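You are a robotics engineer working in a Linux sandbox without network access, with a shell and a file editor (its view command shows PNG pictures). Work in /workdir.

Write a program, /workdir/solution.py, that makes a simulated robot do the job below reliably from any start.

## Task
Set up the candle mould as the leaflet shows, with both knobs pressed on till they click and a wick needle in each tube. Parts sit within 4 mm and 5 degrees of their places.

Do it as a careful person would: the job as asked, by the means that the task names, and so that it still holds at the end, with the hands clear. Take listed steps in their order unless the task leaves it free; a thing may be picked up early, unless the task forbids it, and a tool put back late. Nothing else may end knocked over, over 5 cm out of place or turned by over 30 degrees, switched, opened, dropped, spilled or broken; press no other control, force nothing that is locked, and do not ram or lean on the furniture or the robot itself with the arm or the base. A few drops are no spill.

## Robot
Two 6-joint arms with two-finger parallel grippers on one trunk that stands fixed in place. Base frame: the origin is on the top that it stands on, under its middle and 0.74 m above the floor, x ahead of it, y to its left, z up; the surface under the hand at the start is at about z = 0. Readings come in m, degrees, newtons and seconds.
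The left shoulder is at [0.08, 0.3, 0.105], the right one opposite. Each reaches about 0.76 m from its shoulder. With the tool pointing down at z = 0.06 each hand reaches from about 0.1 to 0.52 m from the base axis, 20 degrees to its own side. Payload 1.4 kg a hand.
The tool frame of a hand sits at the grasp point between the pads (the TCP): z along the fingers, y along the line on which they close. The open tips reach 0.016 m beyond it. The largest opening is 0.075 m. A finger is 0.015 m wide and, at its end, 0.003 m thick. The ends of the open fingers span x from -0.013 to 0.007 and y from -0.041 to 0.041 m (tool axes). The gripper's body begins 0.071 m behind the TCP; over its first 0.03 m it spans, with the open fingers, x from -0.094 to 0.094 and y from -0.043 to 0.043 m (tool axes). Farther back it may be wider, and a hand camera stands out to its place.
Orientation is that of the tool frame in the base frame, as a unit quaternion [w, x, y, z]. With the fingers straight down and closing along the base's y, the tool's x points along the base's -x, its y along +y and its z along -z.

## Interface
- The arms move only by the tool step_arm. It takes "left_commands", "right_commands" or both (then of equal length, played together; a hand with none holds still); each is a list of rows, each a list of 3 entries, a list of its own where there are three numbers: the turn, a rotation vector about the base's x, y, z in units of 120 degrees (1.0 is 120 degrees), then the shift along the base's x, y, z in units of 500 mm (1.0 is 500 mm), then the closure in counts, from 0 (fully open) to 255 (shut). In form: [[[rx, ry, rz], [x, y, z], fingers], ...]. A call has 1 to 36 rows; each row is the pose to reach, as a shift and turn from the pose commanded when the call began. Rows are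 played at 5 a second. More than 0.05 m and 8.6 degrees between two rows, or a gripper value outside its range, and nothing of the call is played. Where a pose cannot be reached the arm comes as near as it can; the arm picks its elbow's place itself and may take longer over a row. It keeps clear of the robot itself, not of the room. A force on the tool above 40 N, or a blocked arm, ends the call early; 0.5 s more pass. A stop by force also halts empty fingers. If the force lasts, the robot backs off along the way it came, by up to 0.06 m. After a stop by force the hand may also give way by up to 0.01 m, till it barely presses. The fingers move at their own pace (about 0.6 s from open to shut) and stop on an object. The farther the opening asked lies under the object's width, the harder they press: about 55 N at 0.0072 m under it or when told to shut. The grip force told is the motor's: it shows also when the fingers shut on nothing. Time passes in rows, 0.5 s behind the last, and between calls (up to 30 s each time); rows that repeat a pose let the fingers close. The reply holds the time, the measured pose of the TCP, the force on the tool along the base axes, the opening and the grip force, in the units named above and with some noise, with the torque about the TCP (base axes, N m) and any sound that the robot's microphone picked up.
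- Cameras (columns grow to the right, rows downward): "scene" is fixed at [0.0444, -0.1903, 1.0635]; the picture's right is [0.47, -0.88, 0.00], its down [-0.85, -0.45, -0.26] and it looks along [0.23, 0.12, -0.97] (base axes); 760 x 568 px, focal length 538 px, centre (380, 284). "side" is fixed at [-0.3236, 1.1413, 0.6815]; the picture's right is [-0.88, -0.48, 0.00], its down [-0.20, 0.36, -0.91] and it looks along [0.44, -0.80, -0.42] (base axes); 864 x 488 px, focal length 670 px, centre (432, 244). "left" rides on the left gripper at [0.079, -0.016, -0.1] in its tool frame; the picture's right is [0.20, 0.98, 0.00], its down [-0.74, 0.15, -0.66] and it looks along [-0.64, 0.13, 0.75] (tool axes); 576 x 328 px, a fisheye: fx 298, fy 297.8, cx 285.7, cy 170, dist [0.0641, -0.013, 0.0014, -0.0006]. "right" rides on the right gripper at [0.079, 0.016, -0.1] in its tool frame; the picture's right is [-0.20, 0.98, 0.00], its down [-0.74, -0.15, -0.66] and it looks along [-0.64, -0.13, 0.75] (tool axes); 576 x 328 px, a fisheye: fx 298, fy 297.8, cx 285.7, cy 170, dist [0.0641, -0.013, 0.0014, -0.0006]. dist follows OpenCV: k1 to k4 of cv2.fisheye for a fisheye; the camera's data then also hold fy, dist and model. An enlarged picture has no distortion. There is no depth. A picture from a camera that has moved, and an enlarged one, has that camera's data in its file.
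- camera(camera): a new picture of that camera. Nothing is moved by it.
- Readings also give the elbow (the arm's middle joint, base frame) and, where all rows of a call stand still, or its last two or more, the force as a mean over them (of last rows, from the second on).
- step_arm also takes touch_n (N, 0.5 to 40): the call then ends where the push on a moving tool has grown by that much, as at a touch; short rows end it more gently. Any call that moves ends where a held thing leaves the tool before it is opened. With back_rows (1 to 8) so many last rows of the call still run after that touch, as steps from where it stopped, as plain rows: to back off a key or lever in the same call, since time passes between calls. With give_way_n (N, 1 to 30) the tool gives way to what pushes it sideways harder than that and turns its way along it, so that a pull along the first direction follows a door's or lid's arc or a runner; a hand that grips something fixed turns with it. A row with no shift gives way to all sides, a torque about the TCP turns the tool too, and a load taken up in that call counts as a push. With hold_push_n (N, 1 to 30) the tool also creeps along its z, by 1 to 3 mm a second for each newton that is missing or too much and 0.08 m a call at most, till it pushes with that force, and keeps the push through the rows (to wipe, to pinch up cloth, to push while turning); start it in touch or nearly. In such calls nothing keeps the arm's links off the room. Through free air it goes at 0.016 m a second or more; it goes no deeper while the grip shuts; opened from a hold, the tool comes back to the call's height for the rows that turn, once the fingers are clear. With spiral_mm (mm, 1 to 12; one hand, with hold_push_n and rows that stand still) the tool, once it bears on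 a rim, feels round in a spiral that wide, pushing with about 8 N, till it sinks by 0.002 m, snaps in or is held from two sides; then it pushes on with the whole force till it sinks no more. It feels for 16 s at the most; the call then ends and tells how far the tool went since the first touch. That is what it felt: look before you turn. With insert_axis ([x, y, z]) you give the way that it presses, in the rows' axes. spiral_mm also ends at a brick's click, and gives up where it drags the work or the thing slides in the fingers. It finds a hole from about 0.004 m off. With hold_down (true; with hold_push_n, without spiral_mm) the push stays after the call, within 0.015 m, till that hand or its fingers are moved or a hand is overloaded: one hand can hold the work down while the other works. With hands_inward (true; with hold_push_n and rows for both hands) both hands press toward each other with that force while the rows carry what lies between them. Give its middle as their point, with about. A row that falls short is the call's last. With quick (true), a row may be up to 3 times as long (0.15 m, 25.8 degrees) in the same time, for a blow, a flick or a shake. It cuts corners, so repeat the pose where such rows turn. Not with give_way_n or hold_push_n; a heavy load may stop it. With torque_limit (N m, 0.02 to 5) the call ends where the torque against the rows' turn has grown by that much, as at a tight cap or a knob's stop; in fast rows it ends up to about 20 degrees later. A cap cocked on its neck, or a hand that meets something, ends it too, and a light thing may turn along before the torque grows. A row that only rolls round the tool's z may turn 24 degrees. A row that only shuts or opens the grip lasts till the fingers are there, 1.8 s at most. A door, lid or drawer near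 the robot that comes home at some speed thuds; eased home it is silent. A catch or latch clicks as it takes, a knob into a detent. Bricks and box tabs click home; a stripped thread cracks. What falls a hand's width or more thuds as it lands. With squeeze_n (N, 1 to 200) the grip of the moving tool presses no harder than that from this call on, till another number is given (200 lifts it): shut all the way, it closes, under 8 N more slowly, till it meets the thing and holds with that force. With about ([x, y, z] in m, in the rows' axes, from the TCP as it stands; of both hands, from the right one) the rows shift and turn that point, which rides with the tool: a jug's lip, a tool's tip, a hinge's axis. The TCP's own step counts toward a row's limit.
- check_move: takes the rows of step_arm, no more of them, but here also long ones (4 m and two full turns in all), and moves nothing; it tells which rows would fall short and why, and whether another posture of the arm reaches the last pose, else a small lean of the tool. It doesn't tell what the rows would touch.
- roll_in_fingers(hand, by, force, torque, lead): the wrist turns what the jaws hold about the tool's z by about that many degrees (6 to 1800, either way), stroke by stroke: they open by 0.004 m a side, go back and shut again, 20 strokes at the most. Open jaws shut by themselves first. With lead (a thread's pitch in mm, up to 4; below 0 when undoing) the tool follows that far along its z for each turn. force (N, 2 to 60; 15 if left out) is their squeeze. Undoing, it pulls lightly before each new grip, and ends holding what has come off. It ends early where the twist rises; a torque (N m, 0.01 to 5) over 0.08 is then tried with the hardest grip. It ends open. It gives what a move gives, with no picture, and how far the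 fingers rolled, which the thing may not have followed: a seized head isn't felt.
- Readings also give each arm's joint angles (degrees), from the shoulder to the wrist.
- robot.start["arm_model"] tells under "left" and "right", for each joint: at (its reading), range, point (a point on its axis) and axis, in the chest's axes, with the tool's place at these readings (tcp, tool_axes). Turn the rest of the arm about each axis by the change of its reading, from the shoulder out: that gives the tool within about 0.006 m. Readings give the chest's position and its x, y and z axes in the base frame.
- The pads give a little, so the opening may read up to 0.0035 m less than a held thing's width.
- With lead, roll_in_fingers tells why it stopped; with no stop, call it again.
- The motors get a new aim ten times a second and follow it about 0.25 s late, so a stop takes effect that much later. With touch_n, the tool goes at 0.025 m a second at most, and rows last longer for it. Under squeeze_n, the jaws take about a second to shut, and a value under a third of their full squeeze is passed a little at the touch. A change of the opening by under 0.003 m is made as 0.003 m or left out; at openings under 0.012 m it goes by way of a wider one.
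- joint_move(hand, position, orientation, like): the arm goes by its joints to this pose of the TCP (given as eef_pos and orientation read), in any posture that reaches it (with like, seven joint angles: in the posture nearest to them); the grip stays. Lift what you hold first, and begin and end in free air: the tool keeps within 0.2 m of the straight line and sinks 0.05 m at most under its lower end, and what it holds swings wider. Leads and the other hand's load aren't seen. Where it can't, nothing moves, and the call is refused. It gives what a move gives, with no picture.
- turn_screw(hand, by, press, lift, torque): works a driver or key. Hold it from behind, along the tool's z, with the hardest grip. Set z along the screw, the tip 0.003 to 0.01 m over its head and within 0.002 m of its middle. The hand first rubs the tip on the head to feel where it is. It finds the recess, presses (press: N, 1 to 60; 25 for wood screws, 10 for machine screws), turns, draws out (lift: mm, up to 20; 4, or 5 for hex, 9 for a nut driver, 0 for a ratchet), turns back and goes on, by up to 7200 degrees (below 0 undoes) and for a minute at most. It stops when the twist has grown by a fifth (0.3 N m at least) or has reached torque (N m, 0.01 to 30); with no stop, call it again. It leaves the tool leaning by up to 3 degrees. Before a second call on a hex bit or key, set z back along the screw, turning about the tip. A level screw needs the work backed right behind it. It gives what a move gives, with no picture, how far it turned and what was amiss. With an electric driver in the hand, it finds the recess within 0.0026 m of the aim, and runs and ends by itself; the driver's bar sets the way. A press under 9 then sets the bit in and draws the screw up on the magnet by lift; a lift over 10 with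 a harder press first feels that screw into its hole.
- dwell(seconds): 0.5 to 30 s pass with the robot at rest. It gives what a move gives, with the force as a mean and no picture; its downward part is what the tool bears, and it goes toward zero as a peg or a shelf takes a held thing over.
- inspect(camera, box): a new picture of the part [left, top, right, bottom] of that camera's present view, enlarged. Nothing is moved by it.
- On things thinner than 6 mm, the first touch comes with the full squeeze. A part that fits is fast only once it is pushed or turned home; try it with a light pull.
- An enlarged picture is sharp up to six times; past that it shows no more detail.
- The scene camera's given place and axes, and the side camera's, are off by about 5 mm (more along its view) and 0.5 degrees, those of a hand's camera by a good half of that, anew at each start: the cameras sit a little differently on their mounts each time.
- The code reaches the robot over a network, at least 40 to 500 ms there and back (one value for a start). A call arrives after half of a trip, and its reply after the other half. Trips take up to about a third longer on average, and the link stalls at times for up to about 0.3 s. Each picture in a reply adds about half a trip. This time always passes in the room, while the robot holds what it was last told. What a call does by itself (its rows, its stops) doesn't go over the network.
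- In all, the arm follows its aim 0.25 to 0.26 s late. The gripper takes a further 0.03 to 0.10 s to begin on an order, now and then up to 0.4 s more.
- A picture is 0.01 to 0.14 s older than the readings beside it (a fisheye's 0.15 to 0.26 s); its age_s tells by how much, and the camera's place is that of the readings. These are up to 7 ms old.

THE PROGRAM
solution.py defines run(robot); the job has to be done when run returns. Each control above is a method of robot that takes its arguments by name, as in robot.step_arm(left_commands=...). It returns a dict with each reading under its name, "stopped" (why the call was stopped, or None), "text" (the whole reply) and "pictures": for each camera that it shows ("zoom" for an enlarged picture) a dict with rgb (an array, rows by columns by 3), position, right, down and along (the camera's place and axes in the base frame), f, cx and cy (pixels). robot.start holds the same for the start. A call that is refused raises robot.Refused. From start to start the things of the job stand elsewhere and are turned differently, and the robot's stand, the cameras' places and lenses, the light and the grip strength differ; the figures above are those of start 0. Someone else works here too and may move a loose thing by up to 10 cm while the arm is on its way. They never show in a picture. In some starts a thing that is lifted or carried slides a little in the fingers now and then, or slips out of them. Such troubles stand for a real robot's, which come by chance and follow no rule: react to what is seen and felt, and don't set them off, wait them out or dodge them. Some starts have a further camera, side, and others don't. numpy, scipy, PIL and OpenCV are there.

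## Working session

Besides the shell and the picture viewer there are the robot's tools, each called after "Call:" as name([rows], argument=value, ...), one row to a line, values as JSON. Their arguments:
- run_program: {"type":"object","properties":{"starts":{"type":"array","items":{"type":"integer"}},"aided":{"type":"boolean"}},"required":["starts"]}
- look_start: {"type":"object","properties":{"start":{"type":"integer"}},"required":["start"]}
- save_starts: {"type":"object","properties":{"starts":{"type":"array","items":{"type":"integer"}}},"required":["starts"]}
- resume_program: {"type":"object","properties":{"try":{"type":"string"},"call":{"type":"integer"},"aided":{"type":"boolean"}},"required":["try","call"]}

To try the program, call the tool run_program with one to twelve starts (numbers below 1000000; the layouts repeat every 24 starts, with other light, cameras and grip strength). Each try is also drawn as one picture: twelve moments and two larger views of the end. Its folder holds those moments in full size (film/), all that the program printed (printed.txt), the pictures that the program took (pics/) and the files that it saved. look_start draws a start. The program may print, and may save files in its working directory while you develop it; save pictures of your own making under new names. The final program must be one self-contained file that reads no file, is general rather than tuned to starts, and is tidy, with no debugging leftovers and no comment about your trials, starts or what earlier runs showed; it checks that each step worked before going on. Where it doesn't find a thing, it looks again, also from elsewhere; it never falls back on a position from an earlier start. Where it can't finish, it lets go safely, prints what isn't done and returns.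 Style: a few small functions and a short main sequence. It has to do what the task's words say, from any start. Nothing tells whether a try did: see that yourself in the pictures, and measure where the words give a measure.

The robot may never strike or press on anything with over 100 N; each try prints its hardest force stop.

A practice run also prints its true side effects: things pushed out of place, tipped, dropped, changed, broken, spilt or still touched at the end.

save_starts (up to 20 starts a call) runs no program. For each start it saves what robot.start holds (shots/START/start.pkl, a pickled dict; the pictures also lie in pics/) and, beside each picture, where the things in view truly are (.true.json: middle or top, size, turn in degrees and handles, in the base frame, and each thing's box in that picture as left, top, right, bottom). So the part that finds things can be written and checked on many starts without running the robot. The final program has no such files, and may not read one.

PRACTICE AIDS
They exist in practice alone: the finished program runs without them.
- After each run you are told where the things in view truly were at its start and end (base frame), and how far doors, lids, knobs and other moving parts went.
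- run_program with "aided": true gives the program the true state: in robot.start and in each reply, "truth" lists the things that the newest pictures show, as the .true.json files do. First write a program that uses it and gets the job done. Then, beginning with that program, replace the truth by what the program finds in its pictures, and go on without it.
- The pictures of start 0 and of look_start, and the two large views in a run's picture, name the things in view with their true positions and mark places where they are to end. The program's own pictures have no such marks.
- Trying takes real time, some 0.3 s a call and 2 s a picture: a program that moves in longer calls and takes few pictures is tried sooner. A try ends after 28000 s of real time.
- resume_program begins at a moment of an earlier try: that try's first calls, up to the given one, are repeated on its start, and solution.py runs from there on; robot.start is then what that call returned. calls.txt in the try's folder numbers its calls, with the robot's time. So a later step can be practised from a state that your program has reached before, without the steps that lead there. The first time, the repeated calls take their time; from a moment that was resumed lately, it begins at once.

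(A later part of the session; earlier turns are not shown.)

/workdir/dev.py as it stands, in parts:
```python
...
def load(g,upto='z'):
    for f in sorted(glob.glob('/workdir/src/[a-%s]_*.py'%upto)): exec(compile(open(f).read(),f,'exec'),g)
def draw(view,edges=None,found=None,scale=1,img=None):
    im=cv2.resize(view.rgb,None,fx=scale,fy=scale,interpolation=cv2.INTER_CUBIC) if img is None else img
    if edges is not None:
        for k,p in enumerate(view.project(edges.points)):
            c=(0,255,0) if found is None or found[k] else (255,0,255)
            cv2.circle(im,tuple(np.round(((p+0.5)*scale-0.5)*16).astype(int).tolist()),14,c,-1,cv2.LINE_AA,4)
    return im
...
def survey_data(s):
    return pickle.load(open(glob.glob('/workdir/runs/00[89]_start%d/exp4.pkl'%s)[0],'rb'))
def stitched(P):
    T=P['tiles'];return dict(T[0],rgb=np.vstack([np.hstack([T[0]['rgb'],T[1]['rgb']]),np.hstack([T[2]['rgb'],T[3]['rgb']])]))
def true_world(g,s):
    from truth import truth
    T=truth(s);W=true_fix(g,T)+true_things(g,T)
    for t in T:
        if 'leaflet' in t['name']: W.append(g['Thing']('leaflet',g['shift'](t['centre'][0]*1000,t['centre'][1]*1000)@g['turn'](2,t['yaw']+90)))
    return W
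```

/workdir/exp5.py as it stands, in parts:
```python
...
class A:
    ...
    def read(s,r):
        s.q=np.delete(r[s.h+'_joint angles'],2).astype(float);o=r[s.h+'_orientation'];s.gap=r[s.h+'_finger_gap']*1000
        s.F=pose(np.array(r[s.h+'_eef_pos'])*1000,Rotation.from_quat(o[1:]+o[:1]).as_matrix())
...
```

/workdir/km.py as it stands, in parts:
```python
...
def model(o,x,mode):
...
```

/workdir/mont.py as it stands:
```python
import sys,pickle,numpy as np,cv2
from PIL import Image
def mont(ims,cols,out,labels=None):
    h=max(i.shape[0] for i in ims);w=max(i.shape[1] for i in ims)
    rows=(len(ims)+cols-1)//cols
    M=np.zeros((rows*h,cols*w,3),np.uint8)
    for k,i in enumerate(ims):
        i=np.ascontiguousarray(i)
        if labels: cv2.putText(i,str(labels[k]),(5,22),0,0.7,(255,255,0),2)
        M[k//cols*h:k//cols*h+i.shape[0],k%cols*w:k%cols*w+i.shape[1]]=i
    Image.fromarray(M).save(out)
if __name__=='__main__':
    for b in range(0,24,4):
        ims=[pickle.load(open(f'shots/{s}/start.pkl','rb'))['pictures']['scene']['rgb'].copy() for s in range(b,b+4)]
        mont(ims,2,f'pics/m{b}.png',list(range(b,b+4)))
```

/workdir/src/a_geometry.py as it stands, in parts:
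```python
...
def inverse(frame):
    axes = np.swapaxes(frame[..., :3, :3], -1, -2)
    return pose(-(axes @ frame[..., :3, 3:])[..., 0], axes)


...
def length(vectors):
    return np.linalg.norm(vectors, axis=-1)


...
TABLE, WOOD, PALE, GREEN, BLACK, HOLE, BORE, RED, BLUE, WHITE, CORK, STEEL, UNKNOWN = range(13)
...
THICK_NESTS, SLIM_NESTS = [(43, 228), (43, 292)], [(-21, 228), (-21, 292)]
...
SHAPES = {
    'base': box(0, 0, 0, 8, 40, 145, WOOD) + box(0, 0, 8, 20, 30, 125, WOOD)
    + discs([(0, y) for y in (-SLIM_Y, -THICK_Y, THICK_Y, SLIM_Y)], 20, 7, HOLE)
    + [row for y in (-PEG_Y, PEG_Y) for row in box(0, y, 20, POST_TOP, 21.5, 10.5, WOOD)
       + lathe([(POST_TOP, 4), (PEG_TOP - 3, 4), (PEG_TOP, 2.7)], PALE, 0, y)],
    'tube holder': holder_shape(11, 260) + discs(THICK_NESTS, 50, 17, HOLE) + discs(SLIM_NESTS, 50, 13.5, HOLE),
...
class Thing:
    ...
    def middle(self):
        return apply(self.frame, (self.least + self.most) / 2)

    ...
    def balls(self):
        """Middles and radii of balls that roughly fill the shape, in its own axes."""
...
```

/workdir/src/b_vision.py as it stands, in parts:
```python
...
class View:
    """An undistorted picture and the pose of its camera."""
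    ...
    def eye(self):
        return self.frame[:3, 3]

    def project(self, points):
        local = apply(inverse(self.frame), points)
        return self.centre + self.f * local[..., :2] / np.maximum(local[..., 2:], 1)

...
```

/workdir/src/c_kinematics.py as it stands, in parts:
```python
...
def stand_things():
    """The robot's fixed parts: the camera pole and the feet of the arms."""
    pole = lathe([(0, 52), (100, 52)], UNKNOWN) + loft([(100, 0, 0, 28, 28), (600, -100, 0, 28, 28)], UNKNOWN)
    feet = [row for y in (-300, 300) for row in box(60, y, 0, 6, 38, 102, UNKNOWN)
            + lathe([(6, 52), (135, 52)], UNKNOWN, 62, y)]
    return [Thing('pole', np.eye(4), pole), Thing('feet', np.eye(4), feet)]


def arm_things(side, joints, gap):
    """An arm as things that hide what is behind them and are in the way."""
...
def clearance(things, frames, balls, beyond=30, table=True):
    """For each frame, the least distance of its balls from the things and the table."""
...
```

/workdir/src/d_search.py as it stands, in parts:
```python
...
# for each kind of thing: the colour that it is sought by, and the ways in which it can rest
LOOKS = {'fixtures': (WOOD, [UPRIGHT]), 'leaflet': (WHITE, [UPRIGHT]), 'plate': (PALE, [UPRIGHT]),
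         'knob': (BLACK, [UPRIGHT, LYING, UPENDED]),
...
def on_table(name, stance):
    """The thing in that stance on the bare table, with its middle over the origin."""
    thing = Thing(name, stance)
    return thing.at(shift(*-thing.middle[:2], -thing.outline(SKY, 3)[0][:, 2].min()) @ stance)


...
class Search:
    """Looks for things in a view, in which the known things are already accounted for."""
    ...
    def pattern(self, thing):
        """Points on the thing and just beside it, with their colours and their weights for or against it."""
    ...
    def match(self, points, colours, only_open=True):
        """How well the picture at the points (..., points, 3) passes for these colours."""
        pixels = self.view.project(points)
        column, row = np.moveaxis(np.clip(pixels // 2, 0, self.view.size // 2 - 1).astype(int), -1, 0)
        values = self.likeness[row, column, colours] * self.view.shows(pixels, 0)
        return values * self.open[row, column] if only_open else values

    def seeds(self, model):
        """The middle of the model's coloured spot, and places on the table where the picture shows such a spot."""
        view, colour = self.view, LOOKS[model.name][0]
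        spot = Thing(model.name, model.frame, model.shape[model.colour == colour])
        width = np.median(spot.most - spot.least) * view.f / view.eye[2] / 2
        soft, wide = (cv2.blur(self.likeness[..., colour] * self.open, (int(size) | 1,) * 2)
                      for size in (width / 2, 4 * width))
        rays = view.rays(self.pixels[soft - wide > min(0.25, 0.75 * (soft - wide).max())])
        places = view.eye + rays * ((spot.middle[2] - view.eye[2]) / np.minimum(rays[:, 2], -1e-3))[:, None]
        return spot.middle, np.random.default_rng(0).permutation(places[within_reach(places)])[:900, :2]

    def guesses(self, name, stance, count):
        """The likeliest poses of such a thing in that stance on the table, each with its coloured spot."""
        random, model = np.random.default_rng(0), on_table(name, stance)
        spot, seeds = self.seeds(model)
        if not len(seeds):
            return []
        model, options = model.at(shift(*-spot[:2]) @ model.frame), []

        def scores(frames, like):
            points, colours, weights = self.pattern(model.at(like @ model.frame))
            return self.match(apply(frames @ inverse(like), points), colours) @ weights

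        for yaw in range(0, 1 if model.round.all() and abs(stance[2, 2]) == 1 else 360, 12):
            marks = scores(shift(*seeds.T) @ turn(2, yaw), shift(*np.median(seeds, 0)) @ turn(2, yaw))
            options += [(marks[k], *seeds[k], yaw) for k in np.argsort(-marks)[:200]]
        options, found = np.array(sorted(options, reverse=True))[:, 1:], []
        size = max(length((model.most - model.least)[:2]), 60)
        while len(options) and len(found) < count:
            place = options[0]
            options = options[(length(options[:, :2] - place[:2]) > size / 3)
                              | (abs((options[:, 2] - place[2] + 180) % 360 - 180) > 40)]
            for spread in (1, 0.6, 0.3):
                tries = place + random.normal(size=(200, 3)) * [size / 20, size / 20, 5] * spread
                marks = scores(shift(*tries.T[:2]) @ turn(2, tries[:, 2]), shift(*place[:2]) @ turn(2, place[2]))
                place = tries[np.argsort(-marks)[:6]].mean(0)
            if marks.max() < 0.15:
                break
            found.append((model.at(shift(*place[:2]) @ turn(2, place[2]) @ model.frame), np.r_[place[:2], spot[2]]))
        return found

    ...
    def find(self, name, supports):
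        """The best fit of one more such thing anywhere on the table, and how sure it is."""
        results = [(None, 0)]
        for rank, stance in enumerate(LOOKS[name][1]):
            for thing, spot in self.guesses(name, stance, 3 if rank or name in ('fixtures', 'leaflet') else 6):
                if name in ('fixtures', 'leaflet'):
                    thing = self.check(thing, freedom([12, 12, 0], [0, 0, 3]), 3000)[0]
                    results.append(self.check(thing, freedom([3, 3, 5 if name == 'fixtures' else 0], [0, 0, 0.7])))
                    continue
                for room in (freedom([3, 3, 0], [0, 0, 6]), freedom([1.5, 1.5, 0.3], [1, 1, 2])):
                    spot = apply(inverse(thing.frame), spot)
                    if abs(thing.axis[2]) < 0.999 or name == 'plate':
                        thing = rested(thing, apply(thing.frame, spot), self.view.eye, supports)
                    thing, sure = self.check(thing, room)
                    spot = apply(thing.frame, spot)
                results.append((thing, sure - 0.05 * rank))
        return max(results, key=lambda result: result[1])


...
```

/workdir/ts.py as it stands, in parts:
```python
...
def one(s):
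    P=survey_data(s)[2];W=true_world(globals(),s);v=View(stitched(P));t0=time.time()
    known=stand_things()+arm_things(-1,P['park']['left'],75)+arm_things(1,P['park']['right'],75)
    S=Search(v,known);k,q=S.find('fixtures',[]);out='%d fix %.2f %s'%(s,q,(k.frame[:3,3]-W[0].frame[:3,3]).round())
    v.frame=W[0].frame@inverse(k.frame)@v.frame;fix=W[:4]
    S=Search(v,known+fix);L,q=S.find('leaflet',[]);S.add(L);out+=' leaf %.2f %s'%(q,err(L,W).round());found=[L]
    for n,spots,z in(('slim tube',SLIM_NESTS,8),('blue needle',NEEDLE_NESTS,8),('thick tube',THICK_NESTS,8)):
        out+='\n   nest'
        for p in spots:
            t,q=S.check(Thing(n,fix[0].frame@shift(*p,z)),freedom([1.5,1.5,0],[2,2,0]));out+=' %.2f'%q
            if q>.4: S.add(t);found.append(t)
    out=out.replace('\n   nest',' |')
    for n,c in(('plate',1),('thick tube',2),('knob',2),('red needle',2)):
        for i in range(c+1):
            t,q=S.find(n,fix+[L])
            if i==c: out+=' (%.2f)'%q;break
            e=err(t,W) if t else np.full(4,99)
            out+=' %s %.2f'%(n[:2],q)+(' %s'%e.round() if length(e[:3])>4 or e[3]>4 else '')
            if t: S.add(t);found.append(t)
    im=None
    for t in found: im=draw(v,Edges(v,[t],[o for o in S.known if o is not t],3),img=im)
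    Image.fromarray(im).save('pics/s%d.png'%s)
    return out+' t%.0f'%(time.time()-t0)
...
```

```bash
cd /workdir && export OMP_NUM_THREADS=1 OPENBLAS_NUM_THREADS=1 && cat > t.py <<'E'
from dev import *;load(globals())
ims=[]
for s in (0,2,5,21):
    P=survey_data(s)[2];W=true_world(globals(),s);v=View(stitched(P))
    known=stand_things()+arm_things(-1,P['park']['left'],75)+arm_things(1,P['park']['right'],75)
    S=Search(v,known+W[:4]);L=[w for w in W if w.name=='leaflet'][0]
    ims.append((np.dstack([S.likeness[...,WHITE]*S.open,S.likeness[...,STEEL]*S.open,S.likeness[...,PALE]*S.open])*255).astype(np.uint8))
    pts,col,w=S.pattern(L);print(s,(w>0).sum(),(w<0).sum(),S.match(pts,col)@w,L.frame[:2,3])
    m=on_table('leaflet',UPRIGHT);spot,se=S.seeds(m);print(spot,len(se),se.mean(0),se.std(0))
    for t,_ in S.guesses('leaflet',UPRIGHT,3):
        pts,col,w=S.pattern(t);print('  ',t.frame[:2,3],np.degrees(np.arctan2(t.frame[1,0],t.frame[0,0])),S.match(pts,col)@w)
    ims[-1]=draw(v,None,img=ims[-1].copy())
    for p in v.project(np.c_[se,se[:,0]*0+spot[2]])/2: cv2.circle(ims[-1],tuple(p.astype(int).tolist()),1,(255,0,255),-1)
Image.fromarray(np.vstack([np.hstack(ims[:2]),np.hstack(ims[2:])])).save('pics/t.png')
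E
python t.py
```

```text
0 203 156 0.6125236796791469 [562.   1.]
[-20.25   0.   132.5 ] 900 [574.88 -12.27] [ 86.63 117.82]
   [436.95  89.11] -156.56037928245598 0.49729241018336634
   [513.97 -87.62] -142.84353944961418 0.5462450664488423
   [650.96  22.98] -171.01457610443845 0.6209737995881434
2 157 156 0.6084097628789757 [599.   8.]
[-20.25   0.   132.5 ] 900 [598.73  15.8 ] [ 71.3  130.06]
   [574.96 102.4 ] 166.524332482735 0.2948224747257586
   [626.74 149.5 ] 109.4141924417774 0.41720652616741766
   [678. -31.] 169.09703398857576 0.5301623281085585
5 232 156 0.586694362337069 [618.  87.]
[-20.25   0.   132.5 ] 900 [602.93  78.49] [ 66.89 119.01]
   [568.67  22.53] -158.2881601437257 0.6236577621917276
   [600.41 289.46] -173.22385125467284 0.5432153408419091
   [578.69  73.5 ] 10.688708802183564 0.5687954836600059
21 223 156 0.6478735730241725 [612. 270.]
[-20.25   0.   132.5 ] 900 [613.84 269.06] [ 76.58 117.75]
   [495.6  212.23] -132.882396889236 0.39442405582437995
   [533.74 252.38] 177.82623876391736 0.6908539018461491
   [627.14 263.04] -2.601620461238895 0.7730771274463331
```

View /workdir/pics/t.png

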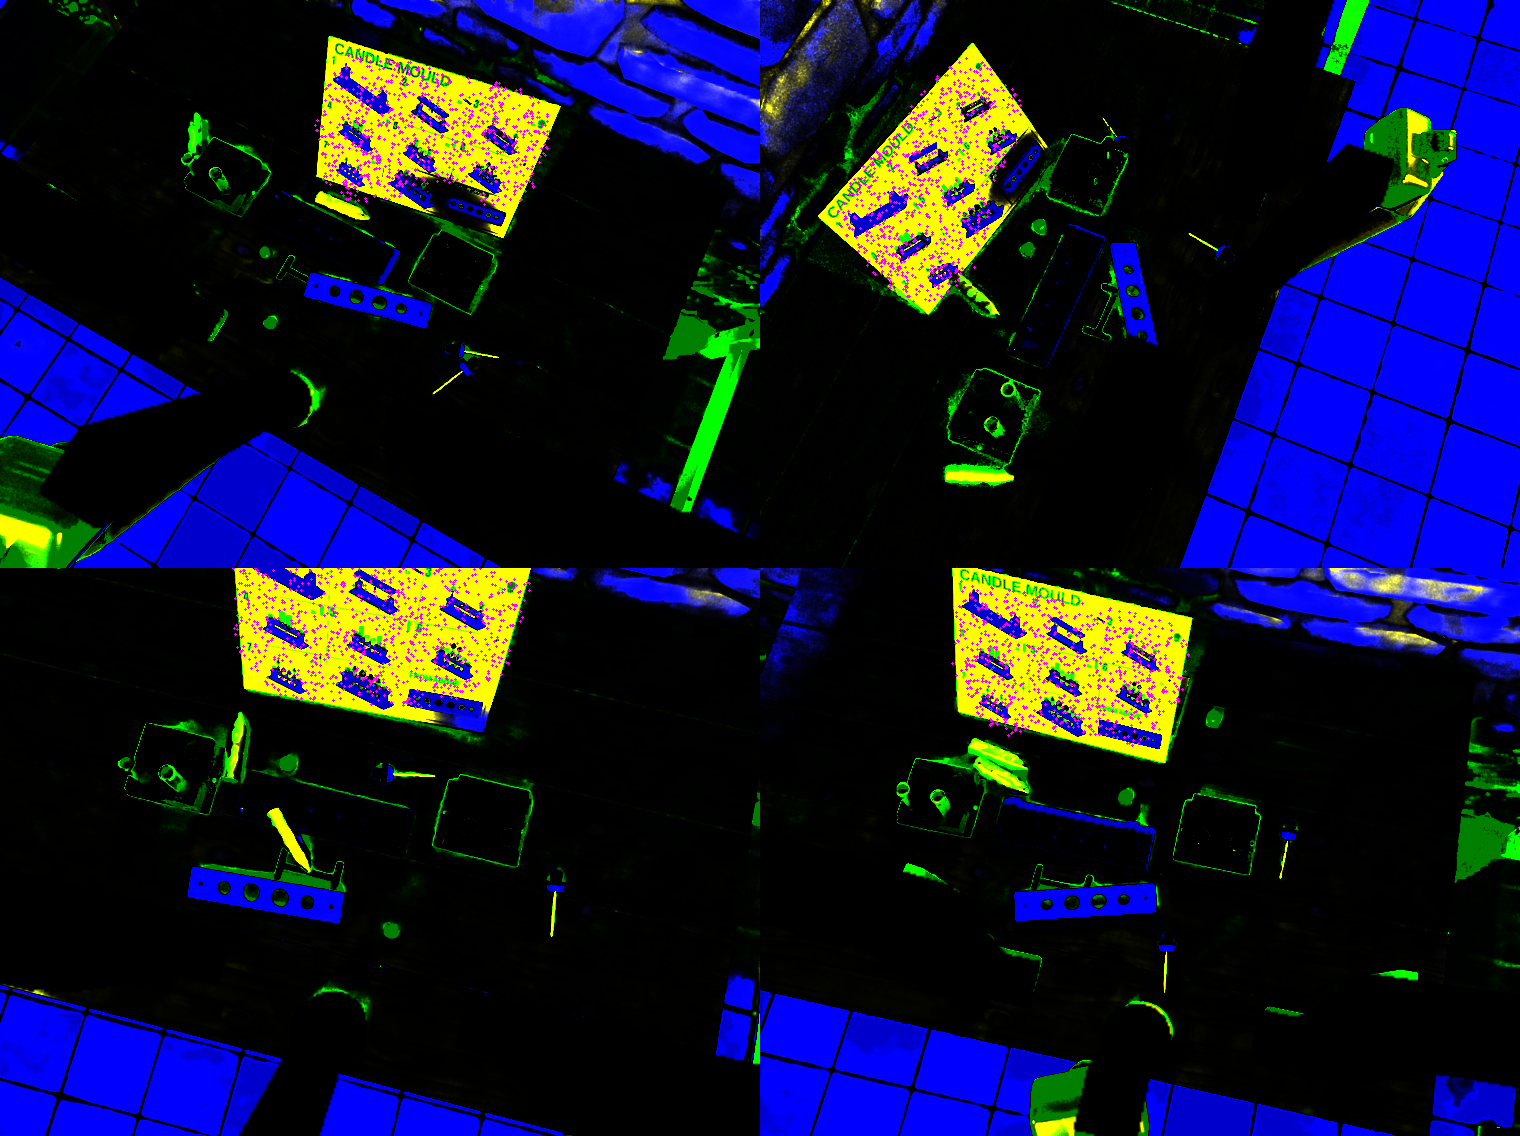

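```bash
cd /workdir && export OMP_NUM_THREADS=1 OPENBLAS_NUM_THREADS=1 && python - <<'E'
f='src/d_search.py';s=open(f).read()
s=s.replace("""        for yaw in range(0, 1 if model.round.all() and abs(stance[2, 2]) == 1 else 360, 12):
""","""        for yaw in [0] if model.round.all() and abs(stance[2, 2]) == 1 else YAWS.get(name, range(0, 360, 12)):
""")
s=s.replace("""SKY =""","""YAWS = {'leaflet': range(-42, 43, 6), 'plate': range(0, 180, 6)}
SKY =""")
s=s.replace("> size / 3)","> min(size / 3, 30))")
s=s.replace("""                results.append((thing, sure - 0.05 * rank))
""","""                solids = [other for other in self.known if other.name in SHAPES]
                sunk = -clearance(solids, thing.frame, thing.balls(), table=False)
                results.append((thing, sure - 0.05 * rank - np.clip(0.05 * (sunk - 5), 0, 0.5)))
""")
open(f,'w').write(s)
s=open('ts.py').read()
s=s.replace(",('thick tube',THICK_NESTS,8))",")").replace("if i==c: out+=' (%.2f)'%q;break","if i==c: out+=' (%.2f%s)'%(q,t.middle.round() if q>.5 else '');break")
open('ts.py','w').write(s)
E
time python ts.py 2>&1 | cut -c1-330
```

```text
0 fix 0.69 [  8. -16.  -7.] leaf 0.52 [1. 1. 0. 1.] | 1.00 0.68 | 0.85 0.88 0.01 0.01 pl 0.93 (0.04) th 0.99 th 0.72 [ -6. -11.   0.   0.] (0.53[ 504. -690.   15.]) kn 0.95 kn 0.94 (0.31) re 0.84 re 0.62 (0.00) t19
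1 fix 0.77 [-3.  2. -3.] leaf 0.79 [-1. -1.  0.  0.] | 1.00 0.55 | 0.71 0.90 0.02 0.03 pl 1.00 (0.00) th 0.80 th 0.79 (0.29) kn 0.96 kn 0.74 (0.56[ 381. -222.   15.]) re 0.88 re 0.75 (0.00) t17
2 fix 0.70 [ -5. -13. -10.] leaf 0.61 [-2. -0.  0.  0.] | 1.00 1.00 | 0.71 0.83 0.03 0.01 pl 0.80 (0.09) th 0.76 th 0.70 (0.27) kn 0.98 kn 0.95 (0.42) re 0.92 re 0.89 (0.00) t19
3 fix 0.65 [5. 2. 2.] leaf 0.81 [ 2. -1.  0.  0.] | 1.00 0.53 | 0.75 0.77 0.03 0.02 pl 0.82 (0.00) th 0.96 th 0.78 (0.25) kn 0.95 kn 0.90 (0.20) re 0.81 re 0.79 (0.00) t18
4 fix 0.72 [  9. -13.   5.] leaf 0.72 [-2. -0.  0.  1.] | 1.00 1.00 | 0.94 0.88 0.01 0.02 pl 0.97 (0.00) th 0.93 th 0.81 (0.19) kn 0.97 kn 0.96 (0.26) re 0.86 re 0.86 (0.00) t18
5 fix 0.66 [ 2.  2. -2.] leaf 0.71 [ 2. -1.  0.  0.] | 1.00 0.57 | 0.75 0.80 0.03 0.00 pl 0.91 (0.06) th 0.91 [-1.  1. -3. 17.] th 0.85 (0.40) kn 1.00 kn 0.93 (0.34) re 0.84 re 0.77 (0.08) t20
6 fix 0.75 [ -4.  -5. -12.] leaf 0.86 [ 1. -0.  0.  0.] | 1.00 0.86 | 0.82 0.84 0.04 0.03 pl 1.00 (0.05) th 0.84 th 0.96 (0.24) kn 0.96 kn 0.94 (0.24) re 0.69 re 0.00 [99 99 99 99] (0.00) t15
7 fix 0.70 [-1. -3. -8.] leaf 0.69 [-2. -0.  0.  0.] | 1.00 1.00 | 0.94 0.85 0.03 0.01 pl 0.92 (0.00) th 0.89 th 0.85 (0.71[ 577. -620.   16.]) kn 0.98 kn 0.94 (0.43) re 0.75 re 0.71 [-1.  0. -0. 15.] (0.00) t17
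8 fix 0.71 [-9. -4. -7.] leaf 0.83 [0. 0. 0. 0.] | 1.00 0.85 | 0.86 0.81 0.01 0.03 pl 0.96 (0.00) th 0.95 th 0.69 (0.27) kn 0.91 kn 0.84 (0.33) re 0.81 re 0.72 (0.00) t17
9 fix 0.73 [-12.   1.  -4.] leaf 0.67 [0. 0. 0. 0.] | 1.00 0.97 | 0.74 0.81 0.04 0.02 pl 0.99 (0.00) th 0.92 th 0.62 (0.29) kn 0.99 kn 0.93 (0.51[420. 209.  15.]) re 0.92 re 0.80 (0.00) t18
10 fix 0.71 [-6. -1. -4.] leaf 0.79 [-1. -0.  0.  1.] | 0.89 0.89 | 0.90 0.81 0.02 0.01 pl 0.79 [-3. -1. -3.  2.] (0.13) th 0.38 [-7. 45. 43. 90.] th 0.40 [ 23. -50.  43.  90.] (0.39) kn 0.96 kn 0.89 (0.47) re 0.88 re 0.68 [-1. -1. -1. 20.] (0.05) t19
11 fix 0.75 [11. 17.  7.] leaf 0.57 [0. 0. 0. 0.] | 1.00 0.85 | 0.80 0.72 0.01 0.04 pl 0.96 (0.00) th 0.91 th 0.57 (0.23) kn 0.98 kn 0.95 (0.39) re 0.91 re 0.85 (0.00) t17
12 fix 0.71 [ 8. -1. -2.] leaf 0.62 [0. 0. 0. 1.] | 1.00 0.47 | 0.88 0.81 0.01 0.02 pl 0.97 (0.14) th 0.65 [-12.  -1.   0.   1.] th 0.55 [  44. -999.    1.    9.] (0.53[ 305. -677.   16.]) kn 0.98 kn 0.94 (0.32) re 0.85 re 0.63 (0.12) t20
13 fix 0.70 [-4. -4.  1.] leaf 0.63 [-1.  0.  0.  0.] | 0.91 0.86 | 0.90 0.83 0.03 0.01 pl 1.00 (0.05) th 0.91 th 0.42 [-13.   2.  44.  90.] (0.41) kn 0.97 kn 0.86 (0.50[ 666. -554.   12.]) re 0.83 re 0.78 (0.00) t17
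14 fix 0.79 [2. 4. 1.] leaf 0.77 [-0. -2.  0.  0.] | 1.00 1.00 | 0.94 0.88 0.01 0.01 pl 0.97 (0.07) th 0.91 th 0.80 (0.51[ 611. -626.   15.]) kn 0.88 kn 0.83 (0.40) re 0.86 re 0.85 (0.00) t16
15 fix 0.73 [ 7. -2. -1.] leaf 0.68 [-1. -2.  0.  0.] | 0.98 0.76 | 0.89 0.90 0.02 0.02 pl 0.98 (0.17) th 0.88 th 0.33 [  158. -1077.    -0.    12.] (0.83[308. 410.  16.]) kn 0.96 kn 0.93 (0.50) re 0.77 re 0.76 (0.00) t17
16 fix 0.69 [-4.  8. -1.] leaf 0.89 [ 2. -0.  0.  0.] | 0.99 0.55 | 0.84 0.83 0.01 0.01 pl 1.00 (0.03) th 0.95 th 0.90 (0.24) kn 0.94 kn 0.86 (0.44) re 0.82 re 0.64 [ 3. -0. -6.  8.] (0.13) t20
17 fix 0.72 [ 5. -3. -7.] leaf 0.77 [-0. -1.  0.  1.] | 1.00 0.93 | 0.85 0.90 0.04 0.02 pl 1.00 (0.23) th 0.57 [ 274. -669.    0.   89.] th 0.98 (0.88[498. 458.  15.]) kn 0.96 kn 0.83 (0.65[ 153. -556.   15.]) re 0.83 re 0.82 (0.07) t20
18 fix 0.68 [ 1.  1. -0.] leaf 0.50 [ 0. -0.  0.  1.] | 0.98 0.98 | 0.90 0.90 0.02 0.01 pl 1.00 (0.00) th 0.91 th 0.84 (0.22) kn 0.96 kn 0.97 (0.26) re 0.84 re 0.63 [ 1. -2. -6. 13.] (0.00) t19
19 fix 0.72 [-8. -7. -7.] leaf 0.95 [ 1. -1.  0.  0.] | 1.00 0.91 | 0.86 0.77 0.03 0.02 pl 0.94 (0.00) th 0.87 th 0.75 (0.25) kn 0.96 kn 0.81 (0.41) re 0.86 re 0.76 (0.00) t20
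20 fix 0.73 [ 8.  0. -8.] leaf 0.60 [-0. -1.  0.  0.] | 1.00 0.52 | 0.90 0.88 0.01 0.01 pl 0.93 (0.00) th 0.97 th 0.82 (0.35) kn 1.00 kn 0.94 (0.30) re 0.88 re 0.87 (0.00) t18
21 fix 0.67 [19. -6. -5.] leaf 0.62 [ 0. -0.  0.  1.] | 0.95 0.79 | 0.78 0.75 0.02 0.03 pl 0.66 [ 1.  2. -6.  0.] (0.15) th 0.98 th 0.95 (0.72[ 469. -589.   59.]) kn 0.98 kn 0.96 (0.31) re 0.84 re 0.79 (0.11) t21
22 fix 0.72 [13. 11. -5.] leaf 0.67 [0. 0. 0. 0.] | 1.00 0.78 | 0.87 0.93 0.00 0.02 pl 0.99 (0.08) th 0.44 [ 163. -968.   -0.    8.] th 0.76 (0.40) kn 1.00 kn 0.88 (0.43) re 0.85 re 0.62 (0.12) t20
23 fix 0.72 [ 3. -7.  5.] leaf 0.64 [0. 0. 0. 0.] | 1.00 0.73 | 0.80 0.80 0.03 0.02 pl 1.00 (0.04) th 0.65 [ 160. -937.   -0.   66.] th 0.91 (0.38) kn 0.97 kn 0.93 (0.35) re 0.91 re 0.80 [-1. -0. -0. 14.] (0.08) t20
real	3m43.345s
user	7m13.204s
sys	0m3.741s
```

```bash
cd /workdir && python - <<'E'
from dev import *
ims=[cv2.resize(np.array(Image.open('pics/s%d.png'%s)),(760,568),interpolation=cv2.INTER_AREA) for s in (6,10,12,13,22,23)]
Image.fromarray(np.vstack([np.hstack(ims[:2]),np.hstack(ims[2:4]),np.hstack(ims[4:])])).save('pics/t.png')
E
```

```text
(no output)
```

View /workdir/pics/t.png

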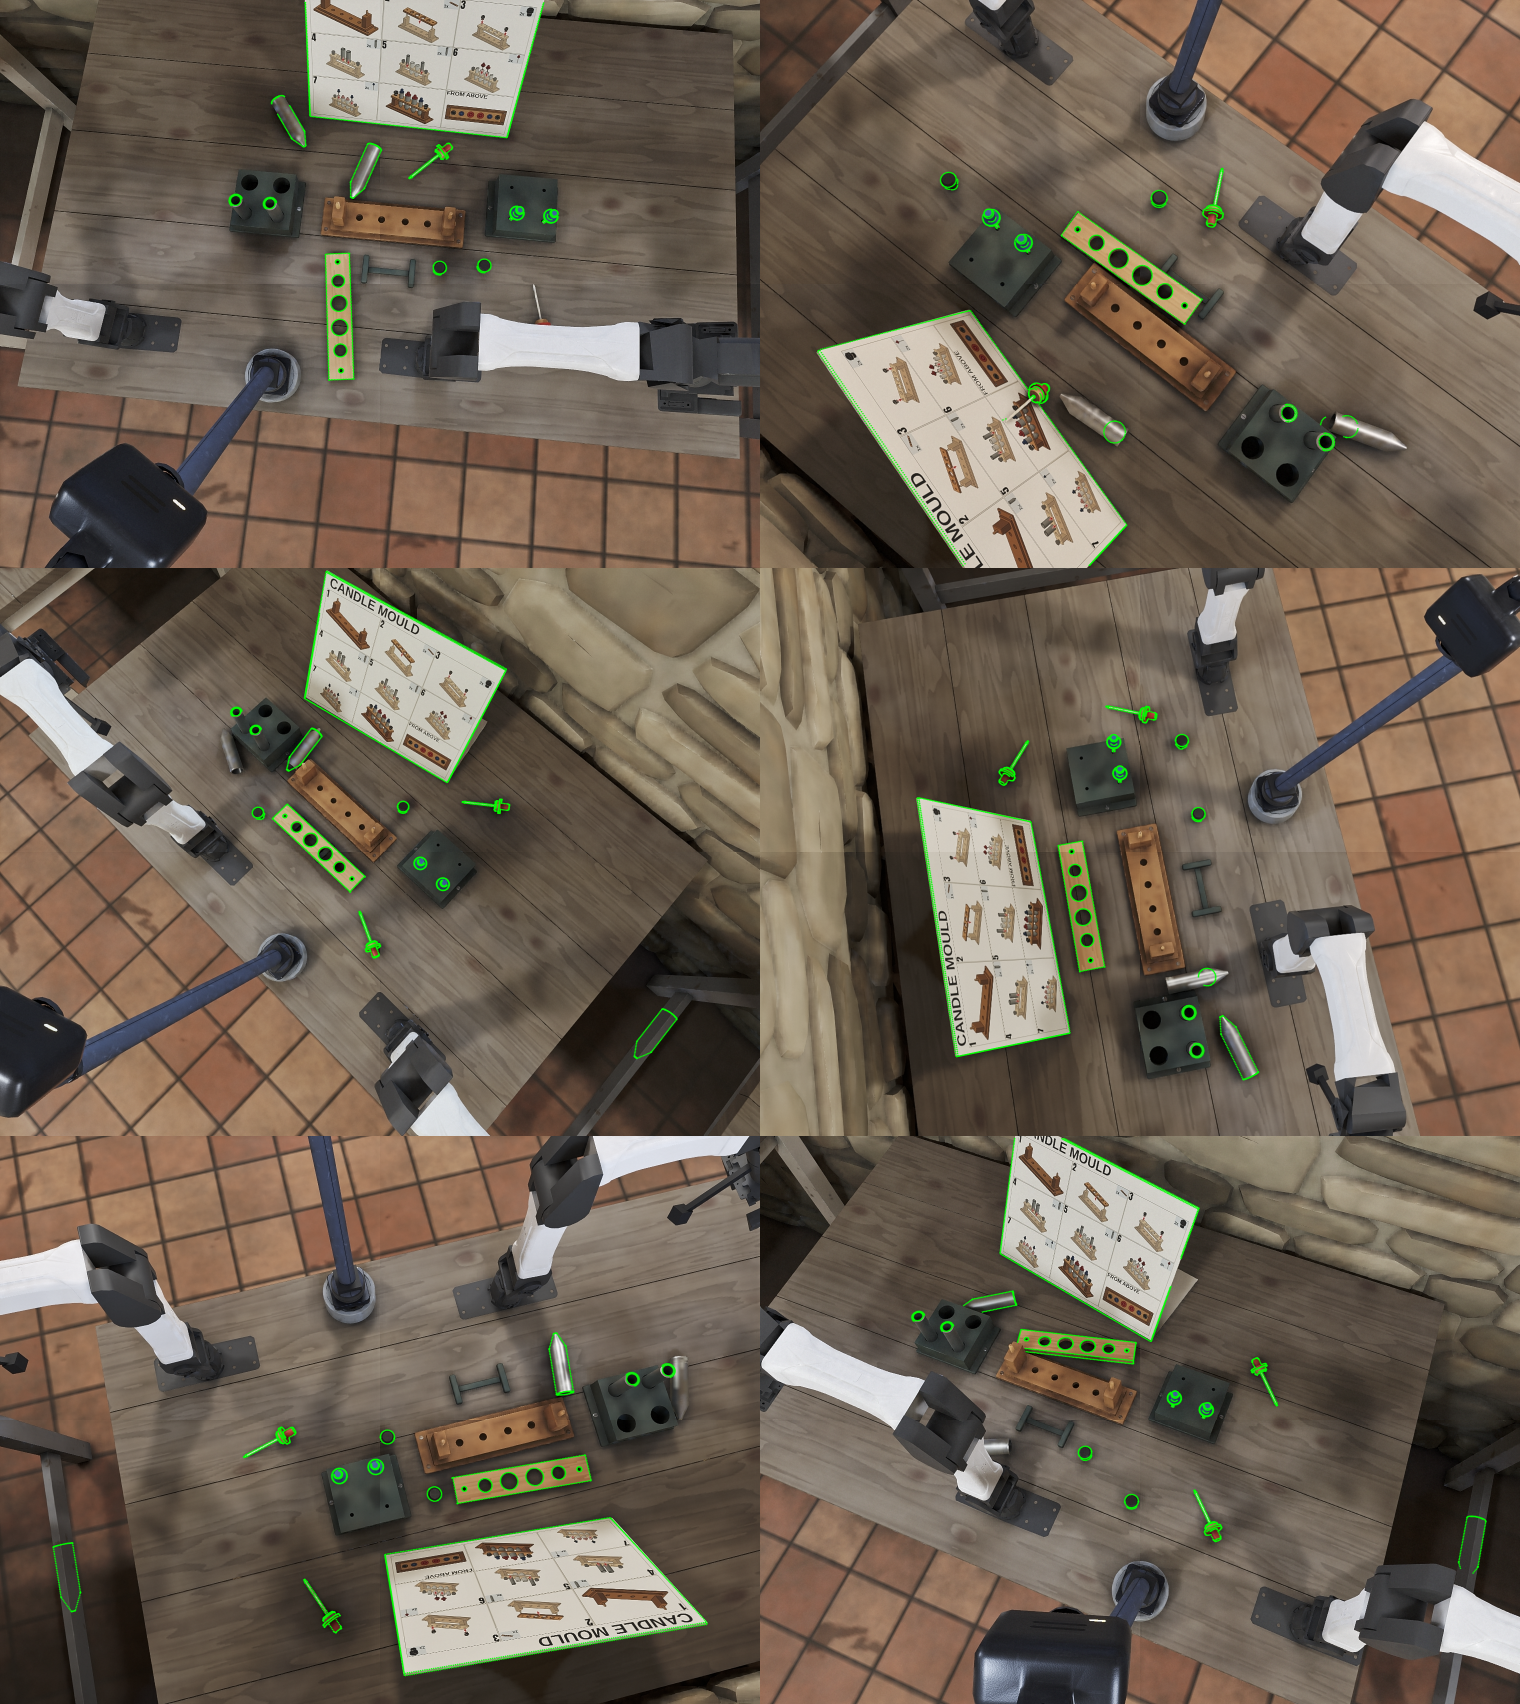

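```bash
cd /workdir && export OMP_NUM_THREADS=1 OPENBLAS_NUM_THREADS=1 && cat > t.py <<'E'
from dev import *;load(globals())
ims=[]
for s in (10,12,17,22):
    P=survey_data(s)[2];W=true_world(globals(),s);v=View(stitched(P))
    known=stand_things()+arm_things(-1,P['park']['left'],75)+arm_things(1,P['park']['right'],75)
    S=Search(v,known);k,q=S.find('fixtures',[]);v.frame=W[0].frame@inverse(k.frame)@v.frame
    S=Search(v,known+W[:4])
    ims.append((np.dstack([S.likeness[...,TABLE]*.5,S.likeness[...,STEEL]*S.open,1-S.open])*255).astype(np.uint8))
Image.fromarray(np.vstack([np.hstack(ims[:2]),np.hstack(ims[2:])])).save('pics/t.png')
E
python t.py
```

```text
(no output)
```

View /workdir/pics/t.png

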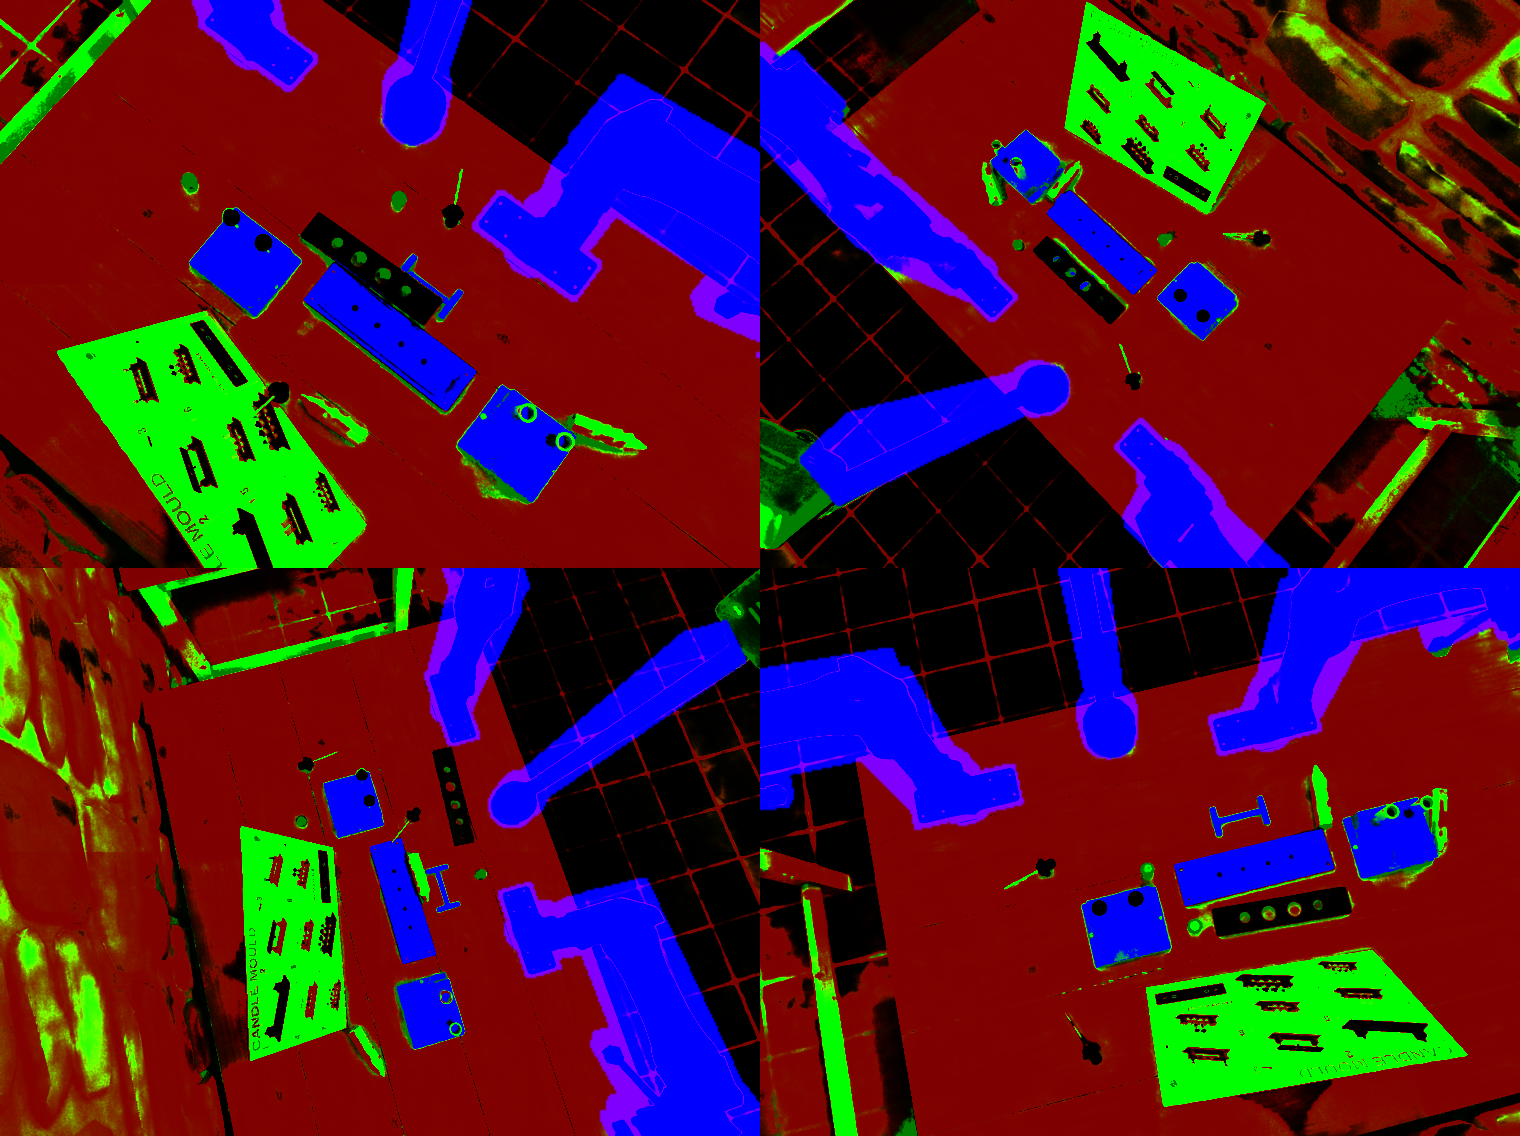

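```bash
cd /workdir && export OMP_NUM_THREADS=1 OPENBLAS_NUM_THREADS=1 && python - <<'E'
f='src/d_search.py';s=open(f).read()
s=s.replace("""        rays = view.rays(self.pixels[soft - wide > min(0.25, 0.75 * (soft - wide).max())])
""","""        _, blobs, boxes, _ = cv2.connectedComponentsWithStats((soft > 0.2).astype(np.uint8))
        small = length(boxes[:, 2:4]) < width * max(2.5 * length(spot.most - spot.least) / girth, 10)
        rays = view.rays(self.pixels[(soft - wide > 0.22) & small[blobs]])
""")
s=s.replace("""        width = np.median(spot.most - spot.least) * view.f / view.eye[2] / 2
""","""        girth = np.median(spot.most - spot.least)
        width = girth * view.f / view.eye[2] / 2
""")
s=s.replace("3 if rank or name in ('fixtures', 'leaflet') else 6","3 if rank or name in ('fixtures', 'leaflet') else 10")
open(f,'w').write(s)
E
time python ts.py 0 6 7 10 11 12 13 15 17 21 22 23 2>&1 | cut -c1-330 | sed 's/.* pl / pl /'
```

```text
 pl 0.93 (0.04) th 0.99 th 0.82 (0.27) kn 0.96 kn 0.95 (0.33) re 0.84 re 0.62 (0.00) t28
 pl 1.00 (0.05) th 0.84 th 0.96 (0.26) kn 0.96 kn 0.94 (0.23) re 0.69 re 0.00 [99 99 99 99] (0.00) t23
 pl 0.92 (0.00) th 0.89 th 0.85 (0.78[ 590. -619.   16.]) kn 0.98 kn 0.95 (0.43) re 0.75 re 0.71 [-1.  0. -0. 15.] (0.00) t25
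 pl 0.79 [-3. -1. -3.  2.] (0.13) th 0.95 th 0.80 (0.32) kn 0.96 kn 0.88 (0.29) re 0.89 re 0.65 [-1. -1. -1. 20.] (0.00) t28
 pl 0.96 (0.00) th 0.91 th 0.57 (0.23) kn 0.98 kn 0.95 (0.38) re 0.91 re 0.85 (0.00) t25
 pl 0.97 (0.16) th 0.63 [-12.  -1.   0.   1.] th 0.61 [ -5. -16.   4.   7.] (0.55[ 392. -678.   16.]) kn 0.97 kn 0.94 (0.33) re 0.85 re 0.64 (0.11) t30
 pl 1.00 (0.05) th 0.97 th 0.91 (0.46) kn 0.97 kn 0.86 (0.57[ 51. 531.  15.]) re 0.83 re 0.78 (0.00) t25
 pl 0.98 (0.21) th 0.88 th 0.83 (0.39) kn 0.96 kn 0.93 (0.57[353. 382.  15.]) re 0.77 re 0.76 (0.00) t27
 pl 1.00 (0.27) th 0.98 th 0.88 (0.23) kn 0.95 kn 0.84 (0.30) re 0.83 re 0.82 (0.00) t26
 pl 0.66 [ 1.  2. -6.  0.] (0.15) th 0.98 th 0.95 (0.72[ 469. -589.   59.]) kn 0.97 kn 0.96 (0.33) re 0.84 re 0.79 (0.11) t31
 pl 0.99 (0.16) th 0.77 th 0.75 (0.41) kn 1.00 kn 0.89 (0.47) re 0.85 re 0.62 (0.09) t30
 pl 1.00 (0.06) th 0.91 th 0.71 [ 150. -937.   -0.   66.] (0.53[ 400. -540.   16.]) kn 0.95 kn 0.94 (0.35) re 0.91 re 0.80 [-1. -0. -0. 14.] (0.00) t26
real	2m50.570s
user	5m20.764s
sys	0m2.572s
```

```bash
cd /workdir && cat > t.py <<'E'
from dev import *;load(globals())
for s in range(24):
    W=true_world(globals(),s);r=W[0].frame[:3,3]
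    d=np.array([t.middle-r for t in W[4:] if t.name!='leaflet'])
    print(s,r[:2].round(),d[:,1].min().round(),d[:,1].max().round(),length(d[:,:2]).max().round(),end=' | ')
E
python t.py
```

```text
0 [329. 100.] -368.0 375.0 382.0 | 1 [ 329. -100.] -431.0 294.0 433.0 | 2 [329. 100.] -373.0 369.0 375.0 | 3 [329. 100.] -304.0 292.0 359.0 | 4 [329. 100.] -372.0 341.0 382.0 | 5 [329. 100.] -401.0 292.0 405.0 | 6 [ 329. -200.] -303.0 292.0 339.0 | 7 [329. 100.] -381.0 343.0 393.0 | 8 [329. 200.] -294.0 365.0 367.0 | 9 [ 329. -100.] -307.0 293.0 363.0 | 10 [329. 200.] -418.0 363.0 418.0 | 11 [329. 200.] -411.0 292.0 428.0 | 12 [329. 150.] -294.0 299.0 342.0 | 13 [279. 150.] -387.0 303.0 390.0 | 14 [329. 100.] -294.0 437.0 441.0 | 15 [329.  50.] -331.0 386.0 421.0 | 16 [329. 100.] -297.0 292.0 303.0 | 17 [329. 150.] -398.0 308.0 411.0 | 18 [329. 100.] -294.0 360.0 376.0 | 19 [329. 200.] -389.0 370.0 389.0 | 20 [329. 100.] -391.0 292.0 402.0 | 21 [329. 200.] -388.0 292.0 391.0 | 22 [329. 200.] -414.0 360.0 444.0 | 23 [329. 300.] -386.0 292.0 417.0 | 
```

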